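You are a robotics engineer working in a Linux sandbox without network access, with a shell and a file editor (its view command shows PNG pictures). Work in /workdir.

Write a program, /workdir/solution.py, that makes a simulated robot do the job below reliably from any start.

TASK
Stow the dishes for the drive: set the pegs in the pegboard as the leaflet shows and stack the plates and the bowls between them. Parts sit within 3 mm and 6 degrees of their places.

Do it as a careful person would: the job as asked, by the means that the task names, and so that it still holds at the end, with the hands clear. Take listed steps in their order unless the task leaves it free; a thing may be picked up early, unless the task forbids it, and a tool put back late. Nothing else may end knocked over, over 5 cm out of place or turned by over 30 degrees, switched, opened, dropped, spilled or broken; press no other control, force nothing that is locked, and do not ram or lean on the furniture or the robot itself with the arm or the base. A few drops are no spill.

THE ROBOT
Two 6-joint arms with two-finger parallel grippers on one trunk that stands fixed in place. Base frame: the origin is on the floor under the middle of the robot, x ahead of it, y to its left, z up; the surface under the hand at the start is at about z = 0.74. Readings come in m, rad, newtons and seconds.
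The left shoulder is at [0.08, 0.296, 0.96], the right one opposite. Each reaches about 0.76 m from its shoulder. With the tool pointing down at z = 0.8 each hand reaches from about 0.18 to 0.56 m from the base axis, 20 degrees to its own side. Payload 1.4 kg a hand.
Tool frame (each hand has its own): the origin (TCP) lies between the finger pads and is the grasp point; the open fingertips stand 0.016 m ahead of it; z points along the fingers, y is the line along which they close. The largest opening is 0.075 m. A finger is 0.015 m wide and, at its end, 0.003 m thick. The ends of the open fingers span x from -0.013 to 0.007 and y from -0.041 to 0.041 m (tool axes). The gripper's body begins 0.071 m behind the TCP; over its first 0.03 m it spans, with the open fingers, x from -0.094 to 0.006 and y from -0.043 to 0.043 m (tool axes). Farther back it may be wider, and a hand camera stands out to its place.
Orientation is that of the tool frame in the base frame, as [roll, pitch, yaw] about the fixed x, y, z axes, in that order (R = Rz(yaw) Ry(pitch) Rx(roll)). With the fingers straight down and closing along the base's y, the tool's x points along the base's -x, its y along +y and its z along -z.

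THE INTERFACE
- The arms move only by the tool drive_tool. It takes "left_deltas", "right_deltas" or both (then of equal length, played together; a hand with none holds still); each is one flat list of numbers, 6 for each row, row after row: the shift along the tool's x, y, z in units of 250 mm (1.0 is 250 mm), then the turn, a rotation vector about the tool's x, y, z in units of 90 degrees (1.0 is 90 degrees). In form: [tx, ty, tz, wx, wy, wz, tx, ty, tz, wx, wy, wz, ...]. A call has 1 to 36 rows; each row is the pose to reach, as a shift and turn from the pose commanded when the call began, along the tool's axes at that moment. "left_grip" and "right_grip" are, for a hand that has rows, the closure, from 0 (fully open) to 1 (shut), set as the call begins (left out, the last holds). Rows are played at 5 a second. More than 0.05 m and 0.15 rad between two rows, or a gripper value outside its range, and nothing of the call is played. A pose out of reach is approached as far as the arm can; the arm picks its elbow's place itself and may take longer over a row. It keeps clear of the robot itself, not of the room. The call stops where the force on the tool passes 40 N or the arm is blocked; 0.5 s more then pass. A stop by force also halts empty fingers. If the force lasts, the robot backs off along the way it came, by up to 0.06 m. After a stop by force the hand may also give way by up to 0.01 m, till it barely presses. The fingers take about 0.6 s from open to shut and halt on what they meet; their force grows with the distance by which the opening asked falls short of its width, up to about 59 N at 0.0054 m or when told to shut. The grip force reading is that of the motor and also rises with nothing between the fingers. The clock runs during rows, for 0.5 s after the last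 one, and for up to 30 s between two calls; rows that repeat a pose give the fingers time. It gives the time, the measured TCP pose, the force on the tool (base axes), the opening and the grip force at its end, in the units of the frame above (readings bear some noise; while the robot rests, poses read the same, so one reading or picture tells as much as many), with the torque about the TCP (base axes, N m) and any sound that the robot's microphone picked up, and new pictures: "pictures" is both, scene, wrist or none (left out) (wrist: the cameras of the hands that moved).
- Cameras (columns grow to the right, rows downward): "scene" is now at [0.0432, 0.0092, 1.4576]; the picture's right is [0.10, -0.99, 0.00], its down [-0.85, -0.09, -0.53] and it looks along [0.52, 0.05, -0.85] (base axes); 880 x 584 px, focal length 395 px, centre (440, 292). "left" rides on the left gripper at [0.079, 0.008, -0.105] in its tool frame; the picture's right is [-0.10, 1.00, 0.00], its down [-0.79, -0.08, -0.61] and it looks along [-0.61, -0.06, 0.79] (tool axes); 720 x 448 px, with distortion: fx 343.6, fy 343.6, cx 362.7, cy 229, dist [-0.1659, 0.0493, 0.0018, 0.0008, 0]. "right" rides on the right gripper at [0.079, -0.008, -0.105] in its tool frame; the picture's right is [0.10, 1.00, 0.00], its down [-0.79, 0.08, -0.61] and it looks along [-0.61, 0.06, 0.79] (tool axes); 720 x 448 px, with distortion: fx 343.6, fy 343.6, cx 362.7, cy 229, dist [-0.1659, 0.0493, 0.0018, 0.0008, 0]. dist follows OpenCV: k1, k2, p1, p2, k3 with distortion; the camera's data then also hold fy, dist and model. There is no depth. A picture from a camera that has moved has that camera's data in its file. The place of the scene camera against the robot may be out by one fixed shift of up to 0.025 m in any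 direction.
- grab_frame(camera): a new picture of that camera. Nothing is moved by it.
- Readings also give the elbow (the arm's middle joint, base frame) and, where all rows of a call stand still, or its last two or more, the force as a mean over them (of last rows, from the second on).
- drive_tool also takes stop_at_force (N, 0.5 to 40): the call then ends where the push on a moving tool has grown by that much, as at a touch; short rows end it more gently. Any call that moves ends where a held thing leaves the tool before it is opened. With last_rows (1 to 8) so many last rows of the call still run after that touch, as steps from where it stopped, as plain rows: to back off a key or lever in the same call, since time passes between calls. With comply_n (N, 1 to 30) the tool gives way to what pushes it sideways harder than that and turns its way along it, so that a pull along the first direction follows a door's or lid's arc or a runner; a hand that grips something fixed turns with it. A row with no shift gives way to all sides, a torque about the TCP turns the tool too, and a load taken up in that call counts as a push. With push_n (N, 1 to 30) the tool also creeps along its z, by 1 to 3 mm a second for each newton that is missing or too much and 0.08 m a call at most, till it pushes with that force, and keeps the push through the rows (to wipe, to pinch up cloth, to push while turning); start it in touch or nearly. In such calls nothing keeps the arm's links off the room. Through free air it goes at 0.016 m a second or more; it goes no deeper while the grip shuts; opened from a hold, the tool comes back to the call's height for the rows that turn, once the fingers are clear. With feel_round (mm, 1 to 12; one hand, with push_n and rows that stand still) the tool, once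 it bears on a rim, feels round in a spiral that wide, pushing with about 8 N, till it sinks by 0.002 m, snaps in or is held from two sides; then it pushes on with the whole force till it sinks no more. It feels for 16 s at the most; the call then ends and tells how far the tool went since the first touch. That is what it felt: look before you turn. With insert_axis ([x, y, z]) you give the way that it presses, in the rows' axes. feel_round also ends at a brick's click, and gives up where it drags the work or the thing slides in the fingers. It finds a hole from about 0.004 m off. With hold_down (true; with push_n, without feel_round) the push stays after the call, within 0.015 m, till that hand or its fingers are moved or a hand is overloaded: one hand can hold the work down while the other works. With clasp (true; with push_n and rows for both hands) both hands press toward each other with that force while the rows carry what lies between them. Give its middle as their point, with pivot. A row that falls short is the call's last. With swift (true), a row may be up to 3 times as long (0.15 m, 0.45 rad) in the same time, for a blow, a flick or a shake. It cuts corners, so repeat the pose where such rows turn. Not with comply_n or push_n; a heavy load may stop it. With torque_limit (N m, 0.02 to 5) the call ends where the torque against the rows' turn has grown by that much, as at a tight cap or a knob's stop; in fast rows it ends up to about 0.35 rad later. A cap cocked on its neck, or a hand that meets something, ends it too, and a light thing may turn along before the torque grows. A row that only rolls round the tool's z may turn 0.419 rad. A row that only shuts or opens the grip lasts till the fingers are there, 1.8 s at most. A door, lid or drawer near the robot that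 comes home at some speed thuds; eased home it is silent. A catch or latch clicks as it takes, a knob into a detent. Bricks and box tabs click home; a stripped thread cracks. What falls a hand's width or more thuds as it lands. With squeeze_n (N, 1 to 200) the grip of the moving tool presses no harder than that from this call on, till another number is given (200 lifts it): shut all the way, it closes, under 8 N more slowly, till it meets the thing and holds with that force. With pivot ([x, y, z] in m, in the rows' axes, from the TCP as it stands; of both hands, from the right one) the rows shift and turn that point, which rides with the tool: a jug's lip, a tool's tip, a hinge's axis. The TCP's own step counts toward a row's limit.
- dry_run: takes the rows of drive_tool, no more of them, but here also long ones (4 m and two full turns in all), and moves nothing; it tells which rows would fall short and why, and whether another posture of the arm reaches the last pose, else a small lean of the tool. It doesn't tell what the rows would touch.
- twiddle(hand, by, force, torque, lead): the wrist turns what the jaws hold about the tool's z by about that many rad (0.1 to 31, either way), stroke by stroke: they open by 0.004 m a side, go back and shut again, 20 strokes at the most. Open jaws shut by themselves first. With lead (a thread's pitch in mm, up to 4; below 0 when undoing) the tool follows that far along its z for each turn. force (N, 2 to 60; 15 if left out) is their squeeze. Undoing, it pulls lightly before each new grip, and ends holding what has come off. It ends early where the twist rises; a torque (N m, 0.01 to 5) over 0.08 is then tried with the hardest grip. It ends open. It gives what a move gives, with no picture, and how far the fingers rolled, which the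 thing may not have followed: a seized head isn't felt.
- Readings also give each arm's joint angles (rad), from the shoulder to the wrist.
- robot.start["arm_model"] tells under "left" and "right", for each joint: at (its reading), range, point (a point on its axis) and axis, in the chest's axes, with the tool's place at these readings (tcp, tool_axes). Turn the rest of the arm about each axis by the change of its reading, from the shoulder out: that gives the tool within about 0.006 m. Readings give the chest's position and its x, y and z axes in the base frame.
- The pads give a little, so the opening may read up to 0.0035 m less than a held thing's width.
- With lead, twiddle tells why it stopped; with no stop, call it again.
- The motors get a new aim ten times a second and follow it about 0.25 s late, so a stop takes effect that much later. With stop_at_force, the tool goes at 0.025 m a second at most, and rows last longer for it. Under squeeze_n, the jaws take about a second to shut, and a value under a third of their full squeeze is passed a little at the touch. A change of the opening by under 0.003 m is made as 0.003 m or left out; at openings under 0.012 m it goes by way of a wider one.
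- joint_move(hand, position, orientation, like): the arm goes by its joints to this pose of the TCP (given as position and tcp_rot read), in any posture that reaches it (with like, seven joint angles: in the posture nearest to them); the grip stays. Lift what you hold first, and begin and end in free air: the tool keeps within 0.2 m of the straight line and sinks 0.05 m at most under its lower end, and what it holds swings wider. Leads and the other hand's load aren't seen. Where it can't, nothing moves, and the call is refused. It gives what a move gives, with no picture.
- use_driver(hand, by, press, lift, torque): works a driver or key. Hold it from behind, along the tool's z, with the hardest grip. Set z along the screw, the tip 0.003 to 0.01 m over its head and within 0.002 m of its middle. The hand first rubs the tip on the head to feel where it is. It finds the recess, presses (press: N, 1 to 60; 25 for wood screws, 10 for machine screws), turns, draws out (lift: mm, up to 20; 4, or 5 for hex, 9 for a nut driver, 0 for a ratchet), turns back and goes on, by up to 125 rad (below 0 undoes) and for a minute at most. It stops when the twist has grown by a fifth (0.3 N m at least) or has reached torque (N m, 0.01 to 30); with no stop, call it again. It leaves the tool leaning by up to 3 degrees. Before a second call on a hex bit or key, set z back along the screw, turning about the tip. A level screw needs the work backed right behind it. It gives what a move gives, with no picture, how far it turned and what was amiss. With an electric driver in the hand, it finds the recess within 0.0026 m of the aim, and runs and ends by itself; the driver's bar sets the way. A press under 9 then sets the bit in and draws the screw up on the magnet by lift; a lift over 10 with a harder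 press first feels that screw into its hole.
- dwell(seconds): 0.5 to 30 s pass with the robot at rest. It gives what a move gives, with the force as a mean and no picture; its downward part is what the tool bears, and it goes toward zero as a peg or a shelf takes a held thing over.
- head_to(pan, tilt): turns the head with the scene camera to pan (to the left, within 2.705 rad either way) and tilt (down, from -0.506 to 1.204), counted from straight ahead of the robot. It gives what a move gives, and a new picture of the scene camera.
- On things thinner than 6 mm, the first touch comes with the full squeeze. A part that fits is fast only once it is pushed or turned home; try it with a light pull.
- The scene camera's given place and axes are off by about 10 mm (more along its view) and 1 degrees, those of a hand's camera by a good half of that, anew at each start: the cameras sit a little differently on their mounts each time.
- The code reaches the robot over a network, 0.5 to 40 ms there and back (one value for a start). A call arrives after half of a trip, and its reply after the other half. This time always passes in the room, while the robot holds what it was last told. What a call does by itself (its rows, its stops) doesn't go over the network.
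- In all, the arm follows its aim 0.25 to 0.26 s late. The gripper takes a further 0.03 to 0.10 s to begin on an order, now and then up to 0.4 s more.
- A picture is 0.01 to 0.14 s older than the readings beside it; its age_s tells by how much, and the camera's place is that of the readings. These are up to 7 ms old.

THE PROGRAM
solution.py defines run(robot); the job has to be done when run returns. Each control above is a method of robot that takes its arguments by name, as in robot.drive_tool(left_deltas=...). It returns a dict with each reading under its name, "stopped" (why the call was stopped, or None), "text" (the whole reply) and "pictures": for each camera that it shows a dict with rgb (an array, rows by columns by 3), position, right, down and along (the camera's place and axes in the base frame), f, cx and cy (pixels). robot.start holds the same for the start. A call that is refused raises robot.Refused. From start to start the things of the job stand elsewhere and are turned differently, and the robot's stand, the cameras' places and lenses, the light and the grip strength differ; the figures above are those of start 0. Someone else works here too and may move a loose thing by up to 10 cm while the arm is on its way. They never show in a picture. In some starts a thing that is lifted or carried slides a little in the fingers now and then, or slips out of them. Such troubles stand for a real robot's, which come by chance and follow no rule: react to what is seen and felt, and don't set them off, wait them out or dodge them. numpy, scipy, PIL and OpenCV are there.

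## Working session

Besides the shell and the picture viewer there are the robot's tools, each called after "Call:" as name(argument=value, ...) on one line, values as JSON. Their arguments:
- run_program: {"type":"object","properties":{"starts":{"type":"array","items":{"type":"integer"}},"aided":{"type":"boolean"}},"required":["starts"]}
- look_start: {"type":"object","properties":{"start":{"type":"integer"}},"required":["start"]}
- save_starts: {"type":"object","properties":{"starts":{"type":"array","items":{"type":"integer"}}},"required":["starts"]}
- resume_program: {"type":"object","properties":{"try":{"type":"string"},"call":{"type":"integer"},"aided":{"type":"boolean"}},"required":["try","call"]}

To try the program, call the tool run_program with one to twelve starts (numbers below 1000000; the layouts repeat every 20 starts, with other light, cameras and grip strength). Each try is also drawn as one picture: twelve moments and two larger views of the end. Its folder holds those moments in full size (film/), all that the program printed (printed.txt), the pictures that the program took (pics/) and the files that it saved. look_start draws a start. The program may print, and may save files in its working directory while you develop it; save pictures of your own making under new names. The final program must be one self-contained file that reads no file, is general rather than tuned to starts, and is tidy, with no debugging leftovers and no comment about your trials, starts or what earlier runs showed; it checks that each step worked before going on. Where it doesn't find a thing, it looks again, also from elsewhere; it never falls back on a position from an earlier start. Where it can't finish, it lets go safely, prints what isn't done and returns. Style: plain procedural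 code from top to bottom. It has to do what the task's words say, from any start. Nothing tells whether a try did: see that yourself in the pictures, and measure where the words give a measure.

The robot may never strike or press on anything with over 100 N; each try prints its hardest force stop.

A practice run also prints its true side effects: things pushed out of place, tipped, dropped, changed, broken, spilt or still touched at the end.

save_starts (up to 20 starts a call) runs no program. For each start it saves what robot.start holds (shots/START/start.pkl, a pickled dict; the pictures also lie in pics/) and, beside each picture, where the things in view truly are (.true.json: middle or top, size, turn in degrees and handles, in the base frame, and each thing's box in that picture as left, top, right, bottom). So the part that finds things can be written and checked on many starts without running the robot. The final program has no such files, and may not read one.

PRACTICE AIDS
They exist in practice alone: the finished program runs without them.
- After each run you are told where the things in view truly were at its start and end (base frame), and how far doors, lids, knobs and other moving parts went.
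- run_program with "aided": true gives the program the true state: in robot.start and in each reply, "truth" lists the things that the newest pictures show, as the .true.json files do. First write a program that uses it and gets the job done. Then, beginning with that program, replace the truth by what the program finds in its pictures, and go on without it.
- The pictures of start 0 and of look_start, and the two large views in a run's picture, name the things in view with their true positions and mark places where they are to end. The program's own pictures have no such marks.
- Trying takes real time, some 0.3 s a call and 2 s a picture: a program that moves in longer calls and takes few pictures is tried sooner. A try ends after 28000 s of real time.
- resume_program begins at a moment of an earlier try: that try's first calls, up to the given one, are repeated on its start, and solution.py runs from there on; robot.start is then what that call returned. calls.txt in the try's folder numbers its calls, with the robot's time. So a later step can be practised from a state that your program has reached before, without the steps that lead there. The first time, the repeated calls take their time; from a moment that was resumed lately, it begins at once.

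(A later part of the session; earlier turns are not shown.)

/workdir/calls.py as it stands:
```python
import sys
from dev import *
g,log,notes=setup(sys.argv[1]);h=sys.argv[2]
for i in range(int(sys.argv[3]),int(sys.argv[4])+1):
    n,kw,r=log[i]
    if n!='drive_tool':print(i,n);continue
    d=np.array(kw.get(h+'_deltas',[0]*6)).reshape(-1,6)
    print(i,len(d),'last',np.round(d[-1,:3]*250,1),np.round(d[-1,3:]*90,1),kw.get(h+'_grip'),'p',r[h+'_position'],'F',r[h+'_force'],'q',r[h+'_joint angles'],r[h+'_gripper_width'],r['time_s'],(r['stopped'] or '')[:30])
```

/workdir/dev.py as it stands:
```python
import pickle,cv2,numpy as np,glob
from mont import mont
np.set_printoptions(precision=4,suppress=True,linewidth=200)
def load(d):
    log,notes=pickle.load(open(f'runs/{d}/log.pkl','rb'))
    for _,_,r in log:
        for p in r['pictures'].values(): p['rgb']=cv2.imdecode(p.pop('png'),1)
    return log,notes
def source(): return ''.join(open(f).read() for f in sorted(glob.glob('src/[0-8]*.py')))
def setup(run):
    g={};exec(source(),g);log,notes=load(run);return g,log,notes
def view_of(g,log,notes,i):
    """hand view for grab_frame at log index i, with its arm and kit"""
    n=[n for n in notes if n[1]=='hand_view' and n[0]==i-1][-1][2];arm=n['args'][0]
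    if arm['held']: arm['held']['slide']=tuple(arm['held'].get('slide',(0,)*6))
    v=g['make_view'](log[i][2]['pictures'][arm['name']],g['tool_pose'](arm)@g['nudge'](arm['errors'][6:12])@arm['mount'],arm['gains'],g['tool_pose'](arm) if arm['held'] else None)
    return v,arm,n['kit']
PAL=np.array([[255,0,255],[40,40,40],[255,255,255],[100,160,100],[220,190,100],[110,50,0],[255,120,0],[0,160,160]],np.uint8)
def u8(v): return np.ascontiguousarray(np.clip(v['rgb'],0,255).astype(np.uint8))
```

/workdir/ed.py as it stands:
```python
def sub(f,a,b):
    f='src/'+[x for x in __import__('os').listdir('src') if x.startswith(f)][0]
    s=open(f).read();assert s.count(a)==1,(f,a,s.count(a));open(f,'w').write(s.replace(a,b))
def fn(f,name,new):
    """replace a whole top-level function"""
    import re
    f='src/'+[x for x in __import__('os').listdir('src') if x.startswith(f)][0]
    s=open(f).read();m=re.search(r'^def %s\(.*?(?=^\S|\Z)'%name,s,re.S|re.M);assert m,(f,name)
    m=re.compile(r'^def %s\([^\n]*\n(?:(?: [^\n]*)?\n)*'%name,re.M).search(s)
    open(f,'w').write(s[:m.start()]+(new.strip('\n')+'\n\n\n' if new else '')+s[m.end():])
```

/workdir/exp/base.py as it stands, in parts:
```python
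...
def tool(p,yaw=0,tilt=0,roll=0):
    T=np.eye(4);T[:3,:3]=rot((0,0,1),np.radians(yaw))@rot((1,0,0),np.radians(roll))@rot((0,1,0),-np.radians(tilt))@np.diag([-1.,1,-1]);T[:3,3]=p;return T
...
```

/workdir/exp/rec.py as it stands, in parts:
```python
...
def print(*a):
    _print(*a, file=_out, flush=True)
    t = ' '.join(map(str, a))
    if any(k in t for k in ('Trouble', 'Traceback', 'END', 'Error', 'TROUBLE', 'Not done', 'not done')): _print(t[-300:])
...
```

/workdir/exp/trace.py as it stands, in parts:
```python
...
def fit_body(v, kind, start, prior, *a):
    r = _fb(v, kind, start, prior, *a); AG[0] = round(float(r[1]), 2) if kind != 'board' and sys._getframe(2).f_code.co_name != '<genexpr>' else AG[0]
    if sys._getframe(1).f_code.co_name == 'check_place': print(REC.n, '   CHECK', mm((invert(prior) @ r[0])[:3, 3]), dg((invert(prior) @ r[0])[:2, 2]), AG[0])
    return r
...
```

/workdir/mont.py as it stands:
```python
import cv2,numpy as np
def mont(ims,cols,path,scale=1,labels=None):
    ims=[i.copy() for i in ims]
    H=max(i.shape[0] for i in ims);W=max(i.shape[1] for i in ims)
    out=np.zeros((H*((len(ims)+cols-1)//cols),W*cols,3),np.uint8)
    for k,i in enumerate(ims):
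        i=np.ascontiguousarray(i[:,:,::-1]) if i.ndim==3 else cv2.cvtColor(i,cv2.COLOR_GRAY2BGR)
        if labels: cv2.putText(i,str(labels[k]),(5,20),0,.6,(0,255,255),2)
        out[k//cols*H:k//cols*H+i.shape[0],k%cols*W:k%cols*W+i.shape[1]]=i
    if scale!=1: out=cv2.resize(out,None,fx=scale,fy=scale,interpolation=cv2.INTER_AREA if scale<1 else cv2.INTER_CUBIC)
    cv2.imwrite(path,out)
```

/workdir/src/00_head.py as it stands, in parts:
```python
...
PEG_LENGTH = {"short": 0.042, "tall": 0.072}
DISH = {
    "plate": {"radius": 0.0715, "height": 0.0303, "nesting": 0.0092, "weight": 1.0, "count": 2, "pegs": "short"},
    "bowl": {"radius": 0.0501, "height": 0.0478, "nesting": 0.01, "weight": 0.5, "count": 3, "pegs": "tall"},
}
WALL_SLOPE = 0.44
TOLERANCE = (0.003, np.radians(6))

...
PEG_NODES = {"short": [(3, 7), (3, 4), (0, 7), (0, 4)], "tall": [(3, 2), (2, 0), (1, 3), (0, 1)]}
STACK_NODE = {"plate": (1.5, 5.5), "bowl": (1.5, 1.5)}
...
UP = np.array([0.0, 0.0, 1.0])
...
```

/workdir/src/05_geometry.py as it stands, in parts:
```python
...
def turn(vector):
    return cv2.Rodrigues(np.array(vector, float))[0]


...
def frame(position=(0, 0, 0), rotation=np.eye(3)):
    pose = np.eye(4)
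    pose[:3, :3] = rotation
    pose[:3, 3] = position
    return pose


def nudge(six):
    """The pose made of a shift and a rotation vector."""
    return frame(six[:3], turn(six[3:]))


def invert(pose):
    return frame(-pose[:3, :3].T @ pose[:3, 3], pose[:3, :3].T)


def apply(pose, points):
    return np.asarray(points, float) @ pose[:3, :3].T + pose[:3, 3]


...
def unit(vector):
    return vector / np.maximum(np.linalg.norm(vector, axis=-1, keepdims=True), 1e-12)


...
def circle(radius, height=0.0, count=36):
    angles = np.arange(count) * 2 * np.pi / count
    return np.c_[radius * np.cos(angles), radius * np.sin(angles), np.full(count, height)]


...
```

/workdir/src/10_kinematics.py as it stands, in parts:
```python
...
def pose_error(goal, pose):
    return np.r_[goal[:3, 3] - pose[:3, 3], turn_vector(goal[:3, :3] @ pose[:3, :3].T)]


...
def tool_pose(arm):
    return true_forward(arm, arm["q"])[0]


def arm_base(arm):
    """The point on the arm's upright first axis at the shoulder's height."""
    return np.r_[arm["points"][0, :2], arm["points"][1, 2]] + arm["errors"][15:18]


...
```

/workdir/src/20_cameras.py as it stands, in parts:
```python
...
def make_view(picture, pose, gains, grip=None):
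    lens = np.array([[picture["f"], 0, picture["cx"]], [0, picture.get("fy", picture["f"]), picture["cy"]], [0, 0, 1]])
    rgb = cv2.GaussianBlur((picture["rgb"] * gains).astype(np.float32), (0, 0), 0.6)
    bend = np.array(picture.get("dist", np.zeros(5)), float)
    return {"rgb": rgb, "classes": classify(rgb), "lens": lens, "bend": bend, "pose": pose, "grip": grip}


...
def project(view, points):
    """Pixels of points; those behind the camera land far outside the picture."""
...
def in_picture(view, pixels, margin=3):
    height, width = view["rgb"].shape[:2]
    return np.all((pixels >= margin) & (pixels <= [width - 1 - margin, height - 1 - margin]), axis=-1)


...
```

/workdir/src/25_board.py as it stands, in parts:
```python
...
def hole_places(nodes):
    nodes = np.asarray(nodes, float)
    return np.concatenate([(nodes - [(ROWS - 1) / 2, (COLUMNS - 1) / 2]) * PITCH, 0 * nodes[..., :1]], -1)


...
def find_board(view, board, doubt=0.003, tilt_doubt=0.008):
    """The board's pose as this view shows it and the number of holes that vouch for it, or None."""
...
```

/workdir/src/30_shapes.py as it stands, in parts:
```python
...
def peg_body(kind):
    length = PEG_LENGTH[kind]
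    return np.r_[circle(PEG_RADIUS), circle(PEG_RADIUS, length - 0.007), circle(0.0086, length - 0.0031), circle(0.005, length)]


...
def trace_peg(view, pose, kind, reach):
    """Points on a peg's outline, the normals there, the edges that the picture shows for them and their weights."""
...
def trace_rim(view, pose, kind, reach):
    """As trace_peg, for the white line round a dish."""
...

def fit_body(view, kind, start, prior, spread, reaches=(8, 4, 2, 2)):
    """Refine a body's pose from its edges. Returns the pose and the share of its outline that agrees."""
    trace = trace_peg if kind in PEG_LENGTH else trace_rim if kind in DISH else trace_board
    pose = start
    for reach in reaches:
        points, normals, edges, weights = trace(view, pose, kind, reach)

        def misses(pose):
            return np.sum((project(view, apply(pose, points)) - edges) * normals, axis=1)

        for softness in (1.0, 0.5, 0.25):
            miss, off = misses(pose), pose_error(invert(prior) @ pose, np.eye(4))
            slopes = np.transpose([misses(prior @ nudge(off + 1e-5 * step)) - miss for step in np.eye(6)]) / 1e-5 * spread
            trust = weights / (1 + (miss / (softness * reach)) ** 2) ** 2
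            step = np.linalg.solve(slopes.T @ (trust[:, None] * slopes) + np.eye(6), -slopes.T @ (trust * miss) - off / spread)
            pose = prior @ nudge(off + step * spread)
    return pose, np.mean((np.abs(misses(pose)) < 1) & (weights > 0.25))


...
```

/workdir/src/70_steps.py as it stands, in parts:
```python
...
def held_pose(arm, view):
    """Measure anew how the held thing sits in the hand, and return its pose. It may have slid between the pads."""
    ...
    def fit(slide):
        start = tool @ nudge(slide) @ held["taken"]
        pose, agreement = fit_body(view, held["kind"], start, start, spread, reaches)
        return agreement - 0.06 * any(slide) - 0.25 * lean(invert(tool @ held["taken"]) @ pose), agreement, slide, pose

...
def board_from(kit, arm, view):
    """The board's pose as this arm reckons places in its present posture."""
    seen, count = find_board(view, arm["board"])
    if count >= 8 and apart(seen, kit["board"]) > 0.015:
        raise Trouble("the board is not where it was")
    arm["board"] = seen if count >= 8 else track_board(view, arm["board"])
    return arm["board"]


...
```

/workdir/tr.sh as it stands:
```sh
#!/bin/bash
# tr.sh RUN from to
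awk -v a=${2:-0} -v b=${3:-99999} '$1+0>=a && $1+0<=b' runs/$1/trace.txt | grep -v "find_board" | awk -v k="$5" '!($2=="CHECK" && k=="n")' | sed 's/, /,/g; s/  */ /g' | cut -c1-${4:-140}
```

View /workdir/tmp/a.png

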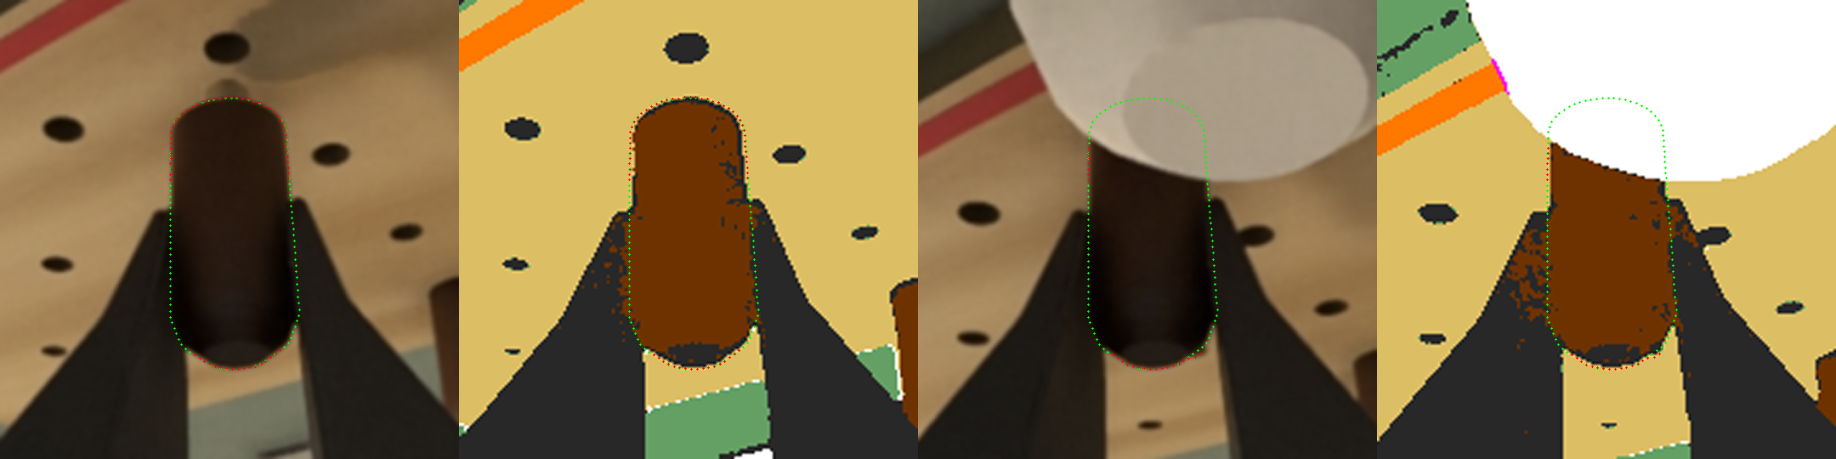

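```bash
cd /workdir; cat rel.py; for s in 33 22 5 9; do echo == $s; awk '/transfer ======== bowl/{f=1} f' runs/021_start$s/trace.txt | grep -B1 -A5 "let_go\|transfer" | grep "let_go\|CHECK\|plan\|sight\|lower\|find_board\|track" | sed 's/, /,/g' | cut -c1-130 | grep -v "find_board\|track"; done
```

```text
# dish shift at release, from the truth, in the tool's terms
import sys
from dev import *
g={};exec(source(),g);globals().update(g)
for run in sorted(sum([glob.glob('runs/'+a+'_start*') for a in sys.argv[1:]],[])):
    log,notes=pickle.load(open(f'{run}/log.pkl','rb'));out=[]
    for i,tag,k in notes:
        if tag!='let_go' or k['args'][0]['held']['kind'] not in DISH: continue
        arm=k['args'][0];kind=arm['held']['kind'];layer=k['kit']['stacked'][kind]
        a=max(j for j in range(i+1) if log[j][0]=='grab_frame');b=min(j for j in range(i+1,len(log)) if log[j][0]=='grab_frame')
        bd=[t for j in (a,b) for t in log[j][2]['truth'] if 'pegboard' in t['name']]
        if not bd: continue
        TB=frame(np.r_[bd[0]['centre'][:2],0.754],turn(np.radians(bd[0]['yaw']+90)*UP))
        def top(j):
            c=[(apply(invert(TB),t['centre'])-hole_places(STACK_NODE[kind]),t['tilt']) for t in log[j][2]['truth'] if kind in t['name']]
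            c=[x for x in c if np.hypot(*x[0][:2])<0.02];return max(c,key=lambda x:x[0][2]) if c else None
        A,B=top(a),top(b)
        if A is None or B is None: continue
        T=invert(arm['board'])@tool_pose(arm);u=unit(np.r_[hole_places(STACK_NODE[kind])[:2]-T[:2,3],0]);w=np.cross(UP,u)
        d=(B[0]-A[0])*1000
        out.append('%s%d(%.0f,%.0f,%.0f|%.1f)'%(kind[0],layer,d@u,d@w,d[2],np.hypot(*B[0][:2])*1000))
    print(run[5:],' '.join(out))
== 33
322    plan ('left',1.3,[336.8,-180.4,787.9],[462.9,0.4,801.8],-9.0)
355    lower (753.6,'off',2.2,[461.7,-0.6,755.8])
355 let_go [462.3,0.7,803.6]
359    CHECK [0.9,-2.2,-0.9] [-0.3,0.4] 0.77
393    lower (753.5,'off',2.5,[462.4,-1.7,756.0])
393 let_go [462.9,-0.4,803.8]
397    CHECK [1.6,-2.8,-0.5] [-0.3,0.4] 0.78
438    lower (753.8,'off',2.3,[463.3,-0.5,756.1])
438 let_go [464.0,0.9,803.9]
442    CHECK [1.6,-1.5,-0.1] [-0.4,0.3] 0.77
444    plan ('right',1.8,[389.6,-328.9,787.7],[462.9,0.4,811.8],-9.0)
479    sight ('thing',[-0.8,0.4,-0.1],'axis',[-1.0,0.6],'hold',[1.8,-44.6,27.4],0.78)
479 let_go [461.1,1.2,818.1]
483    CHECK [1.5,-2.3,0.7] [-0.6,-0.2] 0.84
529    lower (763.3,'off',2.1,[462.3,-0.5,765.4])
529 let_go [461.9,-0.5,813.2]
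533    CHECK [-0.1,-0.9,0.8] [-0.6,-0.2] 0.87
533    plan ('right',1.3,[554.0,-203.4,788.0],[462.9,0.4,821.8],-9.0)
565    sight ('thing',[-1.4,0.4,-0.3],'axis',[-1.2,0.7],'hold',[1.7,-44.5,27.2],0.78)
565 let_go [461.9,0.5,829.0]
569    CHECK [-0.4,-0.4,0.3] [-0.5,-0.3] 0.91
== 22
347    plan ('left',1.3,[358.3,-132.1,788.2],[511.2,40.3,801.8],-9.0)
390    lower (755.2,'off',1.1,[512.2,37.8,756.3])
390 let_go [511.2,37.9,804.1]
394    CHECK [-1.6,1.2,-0.2] [-0.9,0.1] 0.72
394    plan ('left',1.6,[502.7,-118.6,788.0],[511.2,40.3,811.8],-9.0)
436    sight ('thing',[-0.9,-0.9,1.4],'axis',[-1.6,-0.6],'hold',[1.6,44.4,28.3],0.48)
436 let_go [511.5,37.7,823.4]
440    CHECK [-2.5,2.7,0.5] [-0.7,-0.3] 0.86
496    lower (765.7,'off',2.3,[511.5,38.3,768.0])
496 let_go [510.4,38.1,815.8]
500    CHECK [-0.7,0.3,0.8] [-0.6,-0.4] 0.88
500    plan ('right',1.9,[434.7,-277.6,788.0],[511.2,40.3,821.8],-18.0)
522    sight ('thing',[-0.0,-0.3,1.9],'axis',[-0.3,-0.6],'hold',[4.5,-44.3,26.4],0.76)
522 let_go [510.5,41.6,829.3]
526    CHECK [0.6,0.8,0.4] [-0.0,-0.4] 0.88
== 5
348    plan ('left',2.0,[449.6,-59.6,788.2],[623.6,104.6,801.8],-9.0)
377    lower (754.3,'off',2.1,[623.9,102.5,756.4])
377 let_go [623.8,102.7,804.2]
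381    CHECK [0.5,-0.0,-0.0] [-0.4,-0.1] 0.8
381    plan ('left',3.9,[605.0,-64.0,787.9],[623.6,104.6,811.8],-26.9)
413    sight ('thing',[0.1,-0.6,2.4],'axis',[-0.6,-0.2],'hold',[6.3,44.4,26.3],0.56)
413 let_go [623.1,101.8,821.4]
417    CHECK [-0.4,-0.1,0.4] [-0.6,-0.0] 0.79
417    plan ('right',7.2,[590.0,-209.6,788.0],[623.6,104.6,821.8],-35.6)
469    sight ('thing',[-0.0,0.0,1.5],'axis',[-0.6,-0.1],'hold',[10.8,-44.3,23.1],0.68)
469 let_go [623.9,104.4,828.9]
473    CHECK [0.8,-2.6,1.3] [-0.3,-0.6] 0.87
498    lower (772.1,'off',2.4,[624.9,104.7,774.5])
498 let_go [624.9,104.4,822.3]
502    CHECK [0.3,-3.1,1.9] [-0.3,-0.7] 0.77
== 9
349    plan ('right',1.8,[422.5,-412.1,787.7],[501.6,-95.5,801.8],-9.0)
374    lower (753.3,'off',2.1,[502.9,-95.4,755.4])
374 let_go [503.0,-95.2,803.2]
378    CHECK [0.4,-0.6,-0.1] [-0.6,-0.3] 0.78
378    plan ('right',1.3,[526.3,-258.2,787.9],[501.6,-95.5,811.8],-9.0)
414    sight ('thing',[0.2,0.3,1.9],'axis',[-0.8,0.4],'hold',[1.6,43.8,25.5],0.53)
414 let_go [502.2,-94.3,818.2]
418    CHECK [0.8,0.1,0.7] [-0.4,0.2] 0.71
418    plan ('right',1.3,[387.1,-256.5,787.9],[501.6,-95.5,821.8],-9.0)
450    sight ('thing',[0.4,0.2,2.9],'axis',[-0.7,0.6],'hold',[2.5,43.6,26.9],0.61)
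450 let_go [502.3,-95.6,829.0]
454    CHECK [1.5,1.1,0.5] [-0.0,0.1] 0.86
```

```bash
cd /workdir; cat > rel2.py <<'E'
# dish offset before release and after it (by vision), along u (TCP -> centre), w (toward the camera side) and r (outward from the arm's base)
import sys,re
from dev import *
from multiprocessing import Pool
def one(run):
    g,log,notes=setup(run);globals().update(g);out=[]
    for i,tag,k in notes:
        if tag!='let_go' or k['args'][0]['held']['kind'] not in DISH: continue
        arm=k['args'][0];kind=arm['held']['kind'];kit=k['kit']
        layer=sum(x==kind for x in kit['placed'].values()) if 'placed' in kit else kit['stacked'][kind]
        spot=hole_places(STACK_NODE[kind])+(DISH[kind]['height']+layer*DISH[kind]['nesting'])*UP
        b=min(j for j in range(i+1,len(log)) if log[j][0]=='grab_frame')
        T=invert(arm['board'])@tool_pose(arm);H=T@arm['held']['hold']
        u=unit((spot-T[:3,3])*[1,1,0]);w=np.cross(UP,u);w*=np.sign(w@T[:3,0]);r=unit((spot-apply(invert(arm['board']),arm_base(arm)))*[1,1,0])
        rim=H[:3,3]-spot;foot=apply(H,-DISH[kind]['height']*UP)-spot+DISH[kind]['height']*UP
        v,arm2,kit2=view_of(g,log,notes,b);S=board_from(kit2,arm2,v)@frame(spot)
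        P,ag=fit_body(v,kind,S,S,np.array([0.004,0.004,0.004,0.07,0.07,1e-4]));E=(invert(S)@P)[:3,3]
        out.append((run,i,kind,layer,arm['held'].get('higher',0),arm['name'][0],np.array([rim@u,rim@w,rim[2],foot@u,foot@w,E@u,E@w,E[2],E@r,u@r/1000])*1000))
    return out
if __name__=='__main__':
    runs=[r[5:] for r in sorted(sum([glob.glob('runs/'+a+'_start*') for a in sys.argv[1:]],[]))]
    with Pool(2) as p: R=sum(p.map(one,runs),[])
    pickle.dump(R,open('tmp/rel2.pkl','wb'));print('rim u w z | foot u w | after u w z r | u.r')
    for kind in DISH:
        for up in (0,1):
            A=np.array([r[6] for r in R if r[2]==kind and (r[3]>0)==up and not r[4]]);print(kind,up,len(A),'\n mean',A.mean(0).round(1),'\n std ',A.std(0).round(1))
            C=np.corrcoef(A.T);print(' corr after_u',C[5].round(1),'\n corr after_w',C[6].round(1))
    for r in R:
        if np.hypot(*r[6][5:7])>1.8 or r[4]: print(r[:6],r[6].round(1))
E
python3 rel2.py 019 021
```

```text
rim u w z | foot u w | after u w z r | u.rTraceback (most recent call last):
  File "/workdir/rel2.py", line 24, in <module>
    for kind in DISH:
                ^^^^
NameError: name 'DISH' is not defined
```

```bash
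cd /workdir; sed -i "s/for kind in DISH:/for kind in ('plate','bowl'):/" rel2.py; python3 rel2.py 019 021
```

```text
rim u w z | foot u w | after u w z r | u.r
plate 0 22 
 mean [-0.1  0.1 -0.3  0.   0.2  0.3  0.1 -0.4  0.3  0.8] 
 std  [0.5 0.8 0.5 0.5 0.7 1.1 0.6 0.4 1.  0.1]
 corr after_u [-0.1 -0.1 -0.2 -0.1 -0.   1.   0.1  0.2  0.9  0.7] 
 corr after_w [ 0.1  0.7 -0.2  0.2  0.7  0.1  1.   0.3 -0.2  0.3]
plate 1 21 
 mean [ 0.1 -0.3  6.4  0.4 -0.4  0.2  0.2 -0.5  0.   0.8] 
 std  [0.6 0.5 1.1 0.6 0.4 0.7 0.7 0.3 0.8 0.1]
 corr after_u [-0.1  0.   0.2  0.1 -0.1  1.  -0.6  0.3  0.9  0. ] 
 corr after_w [ 0.4  0.   0.1  0.3 -0.1 -0.6  1.  -0.2 -0.9 -0. ]
bowl 0 23 
 mean [-0.2  0.  -0.1  0.2  0.1  0.4  0.2  0.2  0.1  0.7] 
 std  [0.8 0.7 0.6 0.6 0.6 0.9 1.  0.5 1.2 0.2]
 corr after_u [-0.5 -0.4  0.6 -0.  -0.2  1.  -0.8 -0.3  1.  -0.2] 
 corr after_w [ 0.6  0.8 -0.5  0.4  0.6 -0.8  1.   0.4 -0.9  0.2]
bowl 1 40 
 mean [-0.1  0.   6.3  0.3 -0.3  0.1  0.5  0.5 -0.3  0.7] 
 std  [0.8 0.7 1.3 0.4 0.5 0.8 1.  0.3 0.9 0.1]
 corr after_u [-0.3  0.  -0.   0.  -0.1  1.  -0.   0.2  0.6  0.1] 
 corr after_w [-0.4  0.1 -0.2 -0.2  0.3 -0.   1.   0.3 -0.8 -0.2]
('019_start11', 561, 'bowl', 2, 0, 'r') [-3.1  1.6  4.2 -0.8  0.2  1.8  1.6  0.5  0.3  0.7]
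('019_start4', 419, 'bowl', 1, 0, 'r') [ 0.2 -0.3  7.4  0.5 -0.2 -1.3  2.3  0.8 -2.5  0.8]
('019_start5', 1202, 'plate', 0, 0, 'l') [-0.7 -0.5 -0.5 -0.5 -0.5  4.3  0.8  0.1  3.9  1. ]
('019_start7', 391, 'plate', 1, 0, 'l') [ 0.7 -1.2  7.7  1.2 -1.2 -1.3  1.4 -0.8 -1.9  0.8]
('021_start22', 390, 'bowl', 0, 0.0, 'l') [ 0.6  0.7 -0.9  0.4 -0.2 -1.1  1.7 -0.2 -2.   0.4]
('021_start22', 436, 'bowl', 1, 0.0, 'l') [-1.2 -0.1  6.4  0.1 -0.6 -0.1  3.6  0.5 -3.4  0.4]
('021_start22', 496, 'bowl', 1, 0.005, 'l') [-0.6  0.4  0.3  0.7  0.2 -0.4  0.7  0.8 -0.8  0.3]
('021_start23', 489, 'bowl', 2, 0.0, 'r') [-0.2 -1.2  8.   0.9 -1.4  1.9 -0.2  0.4  1.3  0.6]
('021_start33', 355, 'bowl', 0, 0.0, 'l') [-1.3  0.1  0.2 -0.1  0.5  2.1 -1.  -0.9  2.   0.5]
('021_start33', 393, 'bowl', 0, 0.0, 'l') [-1.1 -0.7  0.4  0.1 -0.3  2.6 -1.9 -0.5  3.   0.5]
('021_start33', 438, 'bowl', 0, 0.0, 'l') [-1.9 -1.6  0.3 -0.7 -1.2  1.3 -1.8 -0.1  2.2  0.5]
('021_start33', 479, 'bowl', 1, 0.0, 'r') [-0.9 -0.4  4.9 -0.   0.1  1.7  2.2  0.7 -0.3  0.7]
('021_start33', 529, 'bowl', 1, 0.005, 'r') [ 0.3  0.3  0.1  0.7  0.4  0.   0.9  0.8 -0.6  0.7]
('021_start5', 469, 'bowl', 2, 0.0, 'r') [-0.  -0.   6.5  0.4 -0.1  0.9  2.5  1.3 -1.1  0.7]
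('021_start5', 498, 'bowl', 2, 0.005, 'r') [ 0.9  0.2  0.4  0.9 -0.2  0.4  3.1  1.9 -1.8  0.7]
('021_start9', 450, 'bowl', 2, 0.0, 'r') [ 0.3 -0.3  7.9  0.  -1.1  1.6 -1.   0.5  1.8  0.7]
```

```bash
cd /workdir; cat > rel3.py <<'E'
# true dish positions at each picture round a release
import sys
from dev import *
g={};exec(source(),g);globals().update(g)
for a in sys.argv[1:]:
    run,i=a.split(':');i=int(i);log,notes=pickle.load(open(f'runs/{run}/log.pkl','rb'))
    k=[n[2] for n in notes if n[1]=='let_go' and n[0]==i][0];arm=k['args'][0];kind=arm['held']['kind']
    F=[r['truth'] for n,kw,r in log if 'truth' in r and 'scene' in r['pictures']][-1]
    b=[t for t in F if 'pegboard' in t['name']][0];TB=frame(np.r_[b['centre'][:2],0.754],turn(np.radians(b['yaw']+90)*UP))
    G=[j for j in range(len(log)) if log[j][0]=='grab_frame'];p=max(n for n,j in enumerate(G) if j<=i);print(a)
    for j in G[p-1:p+2]:
        c=[(apply(invert(TB),t['centre'])-hole_places(STACK_NODE[kind]),t['tilt']) for t in log[j][2]['truth'] if kind in t['name']]
        n=[n[2] for n in notes if n[1]=='hand_view' and n[0]==j][:1]
        print('  ',j,[((x*1000).round(1).tolist(),t) for x,t in c if np.hypot(*x[:2])<.02])
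E
python3 rel3.py 021_start33:355 021_start33:393 021_start33:438 021_start22:390 021_start22:436 021_start5:469 021_start5:498 021_start9:450; ./tr.sh 021_start33 345 360 170; python3 calls.py 021_start33 left 350 359 | cut -c1-220
```

```text
021_start33:355
   348 [([-1.6, -0.0, 27.0], 1)]
   353 [([0.4, -1.0, 27.0], 1)]
   359 [([-0.6, -1.0, 24.0], 0)]
021_start33:393
   387 [([0.4, 1.0, 26.0], 1)]
   391 [([1.4, -2.0, 27.0], 1)]
   397 [([0.4, -2.0, 24.0], 0)]
021_start33:438
   431 [([-1.6, 1.0, 25.0], 1)]
   436 [([1.4, -1.0, 26.0], 1)]
   442 [([0.4, -1.0, 24.0], 0)]
021_start22:390
   387 [([-3.9, 1.7, 24.0], 0)]
   390 [([-1.9, 1.8, 24.0], 1)]
   394 [([-2.9, 1.7, 24.0], 0)]
021_start22:436
   434 [([-2.9, 1.7, 24.0], 0), ([-0.8, -0.2, 41.0], 1)]
   436 [([-2.9, 1.7, 24.0], 0), ([-0.8, -0.2, 40.0], 1)]
   440 [([-1.9, 1.8, 24.0], 0), ([-2.0, 2.8, 34.0], 0)]
021_start5:469
   465 [([0.8, -0.5, 24.0], 0), ([2.7, 0.7, 51.0], 1), ([0.7, 0.5, 34.0], 0)]
   469 [([0.8, -0.5, 24.0], 0), ([1.7, 0.6, 50.0], 1), ([0.7, 0.5, 34.0], 0)]
   473 [([0.8, -0.5, 24.0], 0), ([1.8, -0.4, 44.0], 0), ([0.7, 0.5, 34.0], 0)]
021_start5:498
   493 [([1.9, -1.4, 24.0], 0), ([1.7, 0.6, 60.0], 0), ([2.1, -2.4, 34.0], 0)]
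   497 [([1.9, -1.4, 24.0], 0), ([1.7, 0.6, 44.0], 0), ([0.9, -1.5, 34.0], 0)]
   502 [([1.9, -1.4, 24.0], 0), ([1.7, 0.6, 44.0], 0), ([0.9, -1.5, 34.0], 0)]
021_start9:450
   443 [([0.4, -0.0, 52.0], 0), ([0.4, -0.0, 24.0], 0), ([1.4, 0.0, 34.0], 0)]
   450 [([1.4, 1.0, 50.0], 0), ([0.4, -0.0, 24.0], 0), ([1.4, 0.0, 34.0], 0)]
   454 [([2.4, 1.0, 44.0], 0), ([0.4, -0.0, 24.0], 0), ([1.4, 0.0, 34.0], 0)]
345 settle ([1.8,-0.2],-0.2)
345 settle ([1.8,-0.3],-1.7)
347 settle ([0.3,0.1],-1.9)
348 track_board ([1.3,0.3,-0.6],[-0.0,0.0,0.0])
348 sight ('thing',[-0.5,1.4,2.8],'axis',[0.8,1.4],'hold',[0.1,-43.7,27.5],0.65)
348 settle ([2.3,-0.7],-2.8)
352 settle ([-0.5,-0.2],-3.2)
353 track_board ([0.4,0.4,-0.2],[-0.0,0.0,0.1])
353 sight ('thing',[1.3,0.9,3.5],'axis',[0.3,1.5],'hold',[0.3,-43.6,27.1],0.65)
355 lower (753.6,'off',2.2,[461.7,-0.6,755.8])
355 let_go [462.3,0.7,803.6]
357 set_fingers (34.2,0.1)
359 track_board ([1.6,1.4,1.0],[-0.0,-0.0,0.0])
359 CHECK [0.9,-2.2,-0.9] [-0.3,0.4] 0.77
350 3 last [ 6.   1.5 -1.2] [-0.5  1.4 -0.6] None p [0.4731, 0.0409, 0.8113] F [-2.1, 0.9, 0.6] q [0.403, 0.817, 0.0, 1.431, 0.525, 1.176, 0.305] 0.0022 476.8 
351 3 last [ 0.7  0.2 -0.1] [-0.1  0.2 -0.1] None p [0.4731, 0.0409, 0.8112] F [-1.5, 0.8, 0.4] q [0.403, 0.817, 0.0, 1.431, 0.525, 1.176, 0.305] 0.0022 477.9 
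352 3 last [ 0.7  0.2 -0.1] [-0.1  0.2 -0.1] None p [0.4731, 0.0411, 0.8112] F [2.5, -0.7, 0.5] q [0.403, 0.817, 0.0, 1.431, 0.525, 1.176, 0.305] 0.0022 479.0 
353 grab_frame
354 4 last [1.5 4.  7.9] [-0.1  0.2 -0.1] None p [0.472, 0.0414, 0.8081] F [-6.7, 1.9, 2.9] q [0.403, 0.824, 0.0, 1.433, 0.525, 1.176, 0.305] 0.0022 480.4 
355 3 last [2. 2. 3.] [-0.1  0.4 -0.2] None p [0.472, 0.0415, 0.8078] F [-7.3, 2.8, 3.4] q [0.403, 0.824, 0.0, 1.433, 0.525, 1.175, 0.305] 0.0022 481.5 
356 2 last [-5.4 -5.2 -7.8] [ 0.4 -1.1  0.5] None p [0.4721, 0.0411, 0.8085] F [-5.8, 1.4, 1.1] q [0.403, 0.822, 0.0, 1.431, 0.525, 1.176, 0.305] 0.0022 482.4 
357 4 last [0.2 0.1 0.1] [-0.  0.  0.] 0.5466666666666666 p [0.4722, 0.0411, 0.8085] F [-5.4, 0.9, -0.4] q [0.403, 0.824, 0.0, 1.431, 0.525, 1.176, 0.305] 0.0342 484.0 
358 10 last [-15.5 -18.2 -52.6] [ 1.3 -2.2  1.8] None p [0.4699, 0.0495, 0.8413] F [0.0, -0.9, -4.1] q [0.389, 0.747, 0.0, 1.426, 0.607, 1.171, 0.288] 0.0342 486.5 
359 grab_frame
```

```bash
cd /workdir; cat > mkviews.py <<'E'
# collect the views just before and after each dish release, with the truth in the board's frame
import sys
from dev import *
out=[]
for run in [r[5:] for r in sorted(sum([glob.glob('runs/'+a+'_start*') for a in sys.argv[1:]],[]))]:
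    log,notes=pickle.load(open(f'runs/{run}/log.pkl','rb'));g={};exec(source(),g);globals().update(g)
    T=[r['truth'] for n,kw,r in log if 'truth' in r and 'scene' in r['pictures']][-1]
    b=[t for t in T if 'pegboard' in t['name']][0];B=frame([*b['centre'][:2],.754],turn(np.radians(b['yaw']+90)*UP))
    N=hole_places(PEG_NODES['short']+PEG_NODES['tall']);P=np.array([t['centre'] for t in T if t['name'] in('short peg','tall peg')])
    for _ in range(2):
        L=apply(invert(B),P);k=np.linalg.norm(L[:,None,:2]-N[None,:,:2],axis=2).argmin(1)
        x=least_squares(lambda x:np.r_[(apply(B@nudge([x[0],x[1],0,0,0,x[2]]),N[k])-P)[:,:2].ravel()/.0005,x[:2]/.0004,x[2]/.006],np.zeros(3),loss='soft_l1').x;B=B@nudge([x[0],x[1],0,0,0,x[2]])
    G=[j for j in range(len(log)) if log[j][0]=='grab_frame' and log[j][1]['camera']!='scene']
    HV={n[0]+1:n[2] for n in notes if n[1]=='hand_view'}
    for i,tag,k in notes:
        if tag!='let_go' or k['args'][0]['held']['kind'] not in DISH: continue
        kind=k['args'][0]['held']['kind'];kit=k['kit']
        layer=sum(x==kind for x in kit['placed'].values()) if 'placed' in kit else kit['stacked'][kind]
        spot=hole_places(STACK_NODE[kind])+(DISH[kind]['height']+layer*DISH[kind]['nesting'])*UP
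        p=max(n for n,j in enumerate(G) if j<=i)
        for when,j in enumerate(G[p:p+2]):
            c=[apply(invert(B),t['centre']) for t in log[j][2]['truth'] if kind in t['name']];c=[x for x in c if np.hypot(*(x-spot)[:2])<.02]
            if not c: continue
            arm=HV[j]['args'][0]
            if arm['held']: arm['held']['slide']=tuple(arm['held'].get('slide',(0,)*6))
            out.append(dict(run=run,i=j,when=when,kind=kind,layer=layer,spot=spot,arm=arm,kit=HV[j]['kit'],pic=log[j][2]['pictures'][arm['name']],true=max(c,key=lambda x:x[2])))
pickle.dump(out,open('tmp/relviews.pkl','wb'));print(len(out))
E
python3 mkviews.py 019 021; cat > viserr.py <<'E'
import sys,copy
from dev import *
from multiprocessing import Pool
exec(source())
for f in sys.argv[1:]:
    if f.endswith('.py'): exec(open(f).read())
D=pickle.load(open('tmp/relviews.pkl','rb'))
def mk(d):
    arm=copy.deepcopy(d['arm']);p=dict(d['pic']);p['rgb']=cv2.imdecode(p['png'],1);tool=tool_pose(arm)
    return make_view(p,tool@nudge(arm['errors'][6:12])@arm['mount'],arm['gains'],tool if arm['held'] else None),arm
def one(d):
    v,arm=mk(d);kind=d['kind'];n=find_board(v,arm['board'])[1];kit=d['kit']
    if 'placed' not in kit: kit['placed']={tuple(hole_places(x)):k for x,k in kit['pegs'].items()}
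    B=board_from(kit,arm,v);S=B@frame(d['spot'])
    if arm['held']: P=held_pose(arm,v)
    else: P,ag=fit_body(v,kind,S,S,np.array([0.004,0.004,0.004,0.07,0.07,1e-4]))
    E=invert(B)@P;e=apply(E,-DISH[kind]['height']/2*UP)-d['true']
    if not arm['held']: e[:2]=(E[:3,3]-d['true'])[:2]
    ray=unit(E[:3,3]-apply(invert(B),v['pose'][:3,3]));a=unit(ray*[1,1,0])
    return 1000*e@a,1000*e@np.cross(UP,a),1000*e[2],n
if __name__=='__main__':
    with Pool(2) as p: R=np.array(p.map(one,D))
    K=np.array([(d['kind']=='bowl',d['when']) for d in D])
    for b in (0,1):
      for w in (0,1):
        for few in (0,1):
            m=(K[:,0]==b)&(K[:,1]==w)&((R[:,3]<8)==few)
            if m.any(): print('bowl ' if b else 'plate','after ' if w else 'before','track' if few else 'find ',m.sum(),'mean',R[m,:3].mean(0).round(2),'std',R[m,:3].std(0).round(2),'max',np.hypot(*R[m,:2].T).max().round(1))
    print('rms',np.sqrt((R[:,:2]**2).sum(1).mean()).round(3))
    for d,r in zip(D,R):
        if np.hypot(*r[:2])>1.7: print(d['run'],d['i'],d['kind'],d['layer'],d['when'],r.round(1))
E
time python3 viserr.py
```

```text
Traceback (most recent call last):
  File "/workdir/mkviews.py", line 27, in <module>
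    pickle.dump(out,open('tmp/relviews.pkl','wb'));print(len(out))
    ~~~~~~~~~~~^^^^^^^^^^^^^^^^^^^^^^^^^^^^^^^^^^^
_pickle.PicklingError: Can't pickle <function run at 0x7f087e146fc0>: it's not the same object as __main__.run
Traceback (most recent call last):
  File "/workdir/viserr.py", line 7, in <module>
    D=pickle.load(open('tmp/relviews.pkl','rb'))
EOFError: Ran out of input

real	0m0.302s
user	0m0.459s
sys	0m0.036s
```

```bash
cd /workdir; sed -i "s/for run in \[r/for rn in [r/; s/runs\/{run}/runs\/{rn}/; s/dict(run=run/dict(run=rn/" mkviews.py; python3 mkviews.py 019 021; time python3 viserr.py
```

```text
218
plate before track 43 mean [ 0.04 -0.29 -0.13] std [0.56 0.38 0.47] max 1.4
plate after  track 43 mean [ 0.13 -0.2  -0.21] std [0.41 0.33 0.34] max 1.0
bowl  before track 66 mean [-0.07  0.04  0.04] std [0.65 0.48 0.62] max 2.1
bowl  after  track 66 mean [-0.32 -0.13  0.33] std [0.79 0.49 0.47] max 4.2
rms 0.816
021_start22 390 bowl 0 0 [ 2.1 -0.3 -1.   0. ]
021_start33 359 bowl 0 1 [ 1.8  0.3 -1.   0. ]
021_start5 473 bowl 2 1 [-2.2 -1.4  1.2  0. ]
021_start5 502 bowl 2 1 [-3.7 -2.   1.8  0. ]
real	0m11.899s
user	0m22.361s
sys	0m0.210s
```

```bash
cd /workdir; cat > visshow.py <<'E'
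import sys
from viserr import *
ims=[];lab=[]
for a in sys.argv[1:]:
    if ':' not in a: continue
    d=[d for d in D if '%s:%d'%(d['run'],d['i'])==a][0];v,arm=mk(d);kind=d['kind'];B0=arm['board'];B=board_from(d['kit'],arm,v);S=B@frame(d['spot'])
    P=held_pose(arm,v) if arm['held'] else fit_body(v,kind,S,S,np.array([0.004,0.004,0.004,0.07,0.07,1e-4]))[0]
    im=u8(v);print(a,(pose_error(B,B0)*1000).round(1))
    for tr,X in((trace_rim,P),(trace_board,B)):
        pts,nor,ed,w=tr(v,X,kind,2)
        for p,e,ww in zip(project(v,apply(X,pts)),ed,w):
            if abs(p).max()<2000: cv2.circle(im,tuple(np.int32(p+.5).tolist()),1,(0,255,0) if ww>.25 else (0,0,255),-1)
    for k in PEG_LENGTH:
        for n in PEG_NODES[k]:
            for p in project(v,apply(B@frame(hole_places(n)),peg_body(k)[::3])):
                if abs(p).max()<2000: cv2.circle(im,tuple(np.int32(p+.5).tolist()),1,(255,0,255),-1)
    ims.append(im);lab.append(a)
mont(ims,2,'tmp/a.png',1.1,lab)
E
python3 visshow.py 021_start22:390 021_start33:359 021_start5:473 021_start5:502
```

```text
021_start22:390 [-0.7 -0.2 -0.  -0.2  0.6  1.2]
021_start33:359 [ 1.6  1.4  1.  -0.4 -0.8  0.8]
021_start5:473 [ 2.4  1.   0.3  0.   0.3 -3. ]
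021_start5:502 [ 2.3  1.5  0.5  0.4  0.1 -3. ]
```

View /workdir/tmp/a.png

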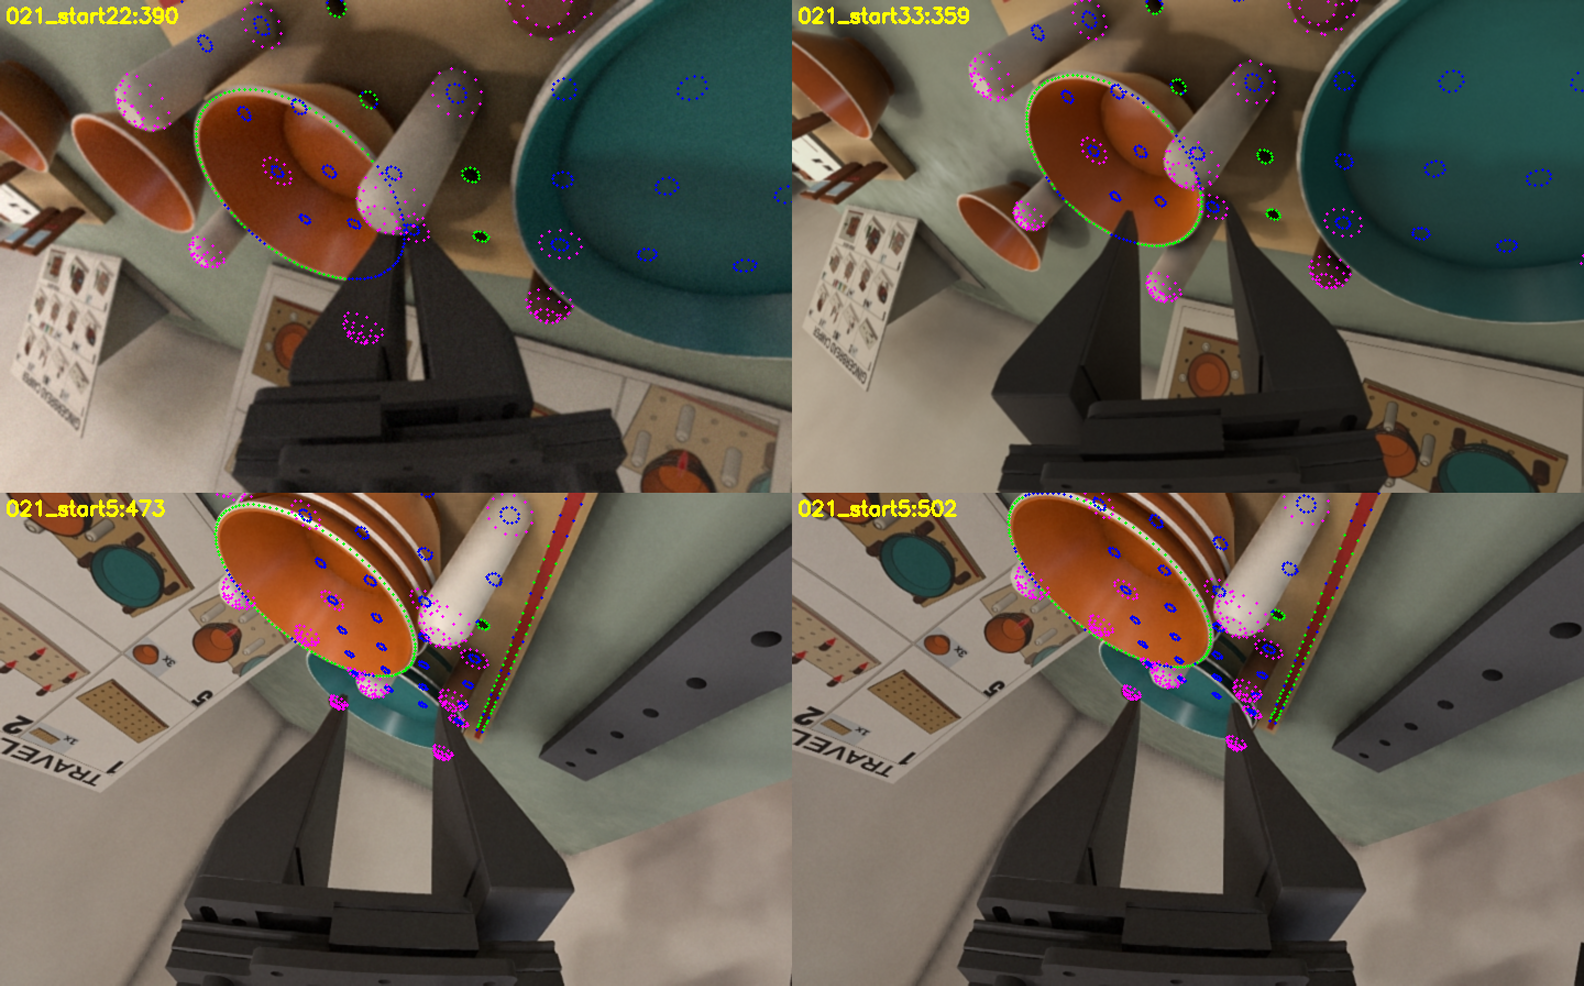

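```bash
cd /workdir; cat > tmp/x.py <<'E'
from ed import *
sub('30','''def fit_body(view, kind, start, prior, spread, reaches=(8, 4, 2, 2)):
    """Refine a body's pose from its edges. Returns the pose and the share of its outline that agrees."""''','''def fit_body(view, kind, start, prior, spread, reaches=(8, 4, 2, 2), pegs=()):
    """Refine a body's pose from its edges and those of pegs set in it. Returns the pose and the share that agrees."""''')
sub('30','''        points, normals, edges, weights = trace(view, pose, kind, reach)
''','''        traces = [trace(view, pose, kind, reach)]
        for spot, peg in pegs:
            points, normals, edges, weights = trace_peg({**view, "grip": None}, pose @ frame(spot), peg, reach)
            traces.append((points + spot, normals, edges, PEG_WEIGHT * weights))
        points, normals, edges, weights = map(np.concatenate, zip(*traces))
''')
fn('30','track_board','''
def track_board(view, board, placed):
    """The board's pose where it is known to within some millimetres, from however little of it and its pegs shows."""
    spread = np.array([0.003, 0.003, 0.001, 0.004, 0.004, 0.005])
    pegs = [(spot, kind) for spot, kind in placed.items() if kind in PEG_LENGTH
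            and in_picture(view, project(view, apply(board, spot + 0.03 * UP)))]
    starts = [board] + [board @ frame(shift) for shift in circle(0.005, count=6)]
    return max((fit_body(view, "board", start, board, spread, (6, 3, 2), pegs) for start in starts), key=lambda fit: fit[1])[0]
''')
sub('70','track_board(view, arm["board"])','track_board(view, arm["board"], kit["placed"])')
sub('00','TOLERANCE =','PEG_WEIGHT = 0.3\nTOLERANCE =')
E
PYTHONPATH=. python3 tmp/x.py; for w in 0.1 0.3 1; do echo "PEG_WEIGHT=$w" > tmp/o.py; echo W $w; python3 viserr.py tmp/o.py; done
```

```text
W 0.1
plate before track 43 mean [ 0.19 -0.33 -0.34] std [0.53 0.37 0.34] max 1.6
plate after  track 43 mean [ 0.28 -0.19 -0.47] std [0.42 0.3  0.19] max 1.2
bowl  before track 66 mean [-0.04  0.01 -0.01] std [0.64 0.46 0.53] max 2.2
bowl  after  track 66 mean [-0.11 -0.06  0.06] std [0.72 0.36 0.46] max 2.0
rms 0.759
021_start20 383 bowl 0 1 [ 1.8  0.8 -1.1  0. ]
021_start22 390 bowl 0 0 [ 2.2 -0.3 -1.1  0. ]
021_start33 359 bowl 0 1 [ 1.9  0.3 -1.2  0. ]
021_start33 397 bowl 0 1 [ 1.7  0.4 -1.1  0. ]
021_start33 442 bowl 0 1 [ 1.9  0.3 -1.1  0. ]
021_start5 502 bowl 2 1 [-1.9 -0.5  0.6  0. ]
W 0.3
plate before track 43 mean [ 0.18 -0.32 -0.39] std [0.48 0.35 0.29] max 1.4
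plate after  track 43 mean [ 0.35 -0.19 -0.6 ] std [0.43 0.29 0.17] max 1.3
bowl  before track 66 mean [-0.02  0.01 -0.04] std [0.64 0.43 0.5 ] max 2.3
bowl  after  track 66 mean [ 0.01 -0.06 -0.08] std [0.68 0.36 0.4 ] max 2.1
rms 0.736
021_start20 383 bowl 0 1 [ 1.8  0.8 -1.2  0. ]
021_start22 390 bowl 0 0 [ 2.2 -0.3 -1.1  0. ]
021_start33 359 bowl 0 1 [ 2.   0.4 -1.3  0. ]
021_start33 397 bowl 0 1 [ 1.8  0.4 -1.2  0. ]
021_start33 442 bowl 0 1 [ 2.   0.4 -1.1  0. ]
W 1
plate before track 43 mean [ 0.21 -0.29 -0.39] std [0.51 0.34 0.29] max 1.4
plate after  track 43 mean [ 0.42 -0.19 -0.65] std [0.47 0.29 0.2 ] max 1.5
bowl  before track 66 mean [-0.02 -0.01 -0.05] std [0.65 0.42 0.49] max 2.3
bowl  after  track 66 mean [ 0.06 -0.06 -0.13] std [0.68 0.36 0.4 ] max 2.1
rms 0.751
021_start20 383 bowl 0 1 [ 1.8  0.8 -1.2  0. ]
021_start22 390 bowl 0 0 [ 2.3 -0.3 -1.1  0. ]
021_start33 359 bowl 0 1 [ 2.1  0.4 -1.4  0. ]
021_start33 397 bowl 0 1 [ 1.9  0.4 -1.3  0. ]
021_start33 442 bowl 0 1 [ 2.   0.4 -1.2  0. ]
```

```bash
cd /workdir; cat > tmp/y.py <<'E'
import sys;sys.path.insert(0,'.')
from viserr import *
ims=[];lab=[]
for a in sys.argv[1:]:
    d=[d for d in D if '%s:%d'%(d['run'],d['i'])==a][0];v,arm=mk(d);kind=d['kind'];B=board_from(d['kit'],arm,v);S=B@frame(d['spot'])
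    P=B@frame(np.r_[d['true'][:2],d['true'][2]+DISH[kind]['height']/2 if arm['held'] else d['spot'][2]])
    pts,nor,ed,w=trace_rim(v,P,kind,4);px=project(v,apply(P,pts));o=np.maximum(np.int32(px.mean(0))-130,0);Z=3
    im=cv2.resize(u8(v)[o[1]:o[1]+260,o[0]:o[0]+260],None,fx=Z,fy=Z,interpolation=cv2.INTER_CUBIC)
    for p,e,ww in zip(px,ed,w):
        cv2.circle(im,tuple(np.int32((p-o+.5)*Z).tolist()),1,(0,255,0),-1)
        if ww>.25: cv2.circle(im,tuple(np.int32((e-o+.5)*Z).tolist()),1,(0,0,255),-1)
    ims.append(im);lab.append(a)
mont(ims,2,'tmp/a.png',1,lab)
E
sed -i 's/^for f in sys.argv\[1:\]:/for f in sys.argv[1:] if __name__=="__main__" else []:/' viserr.py; python3 tmp/y.py 021_start33:359 021_start20:383
```

```text
(no output)
```

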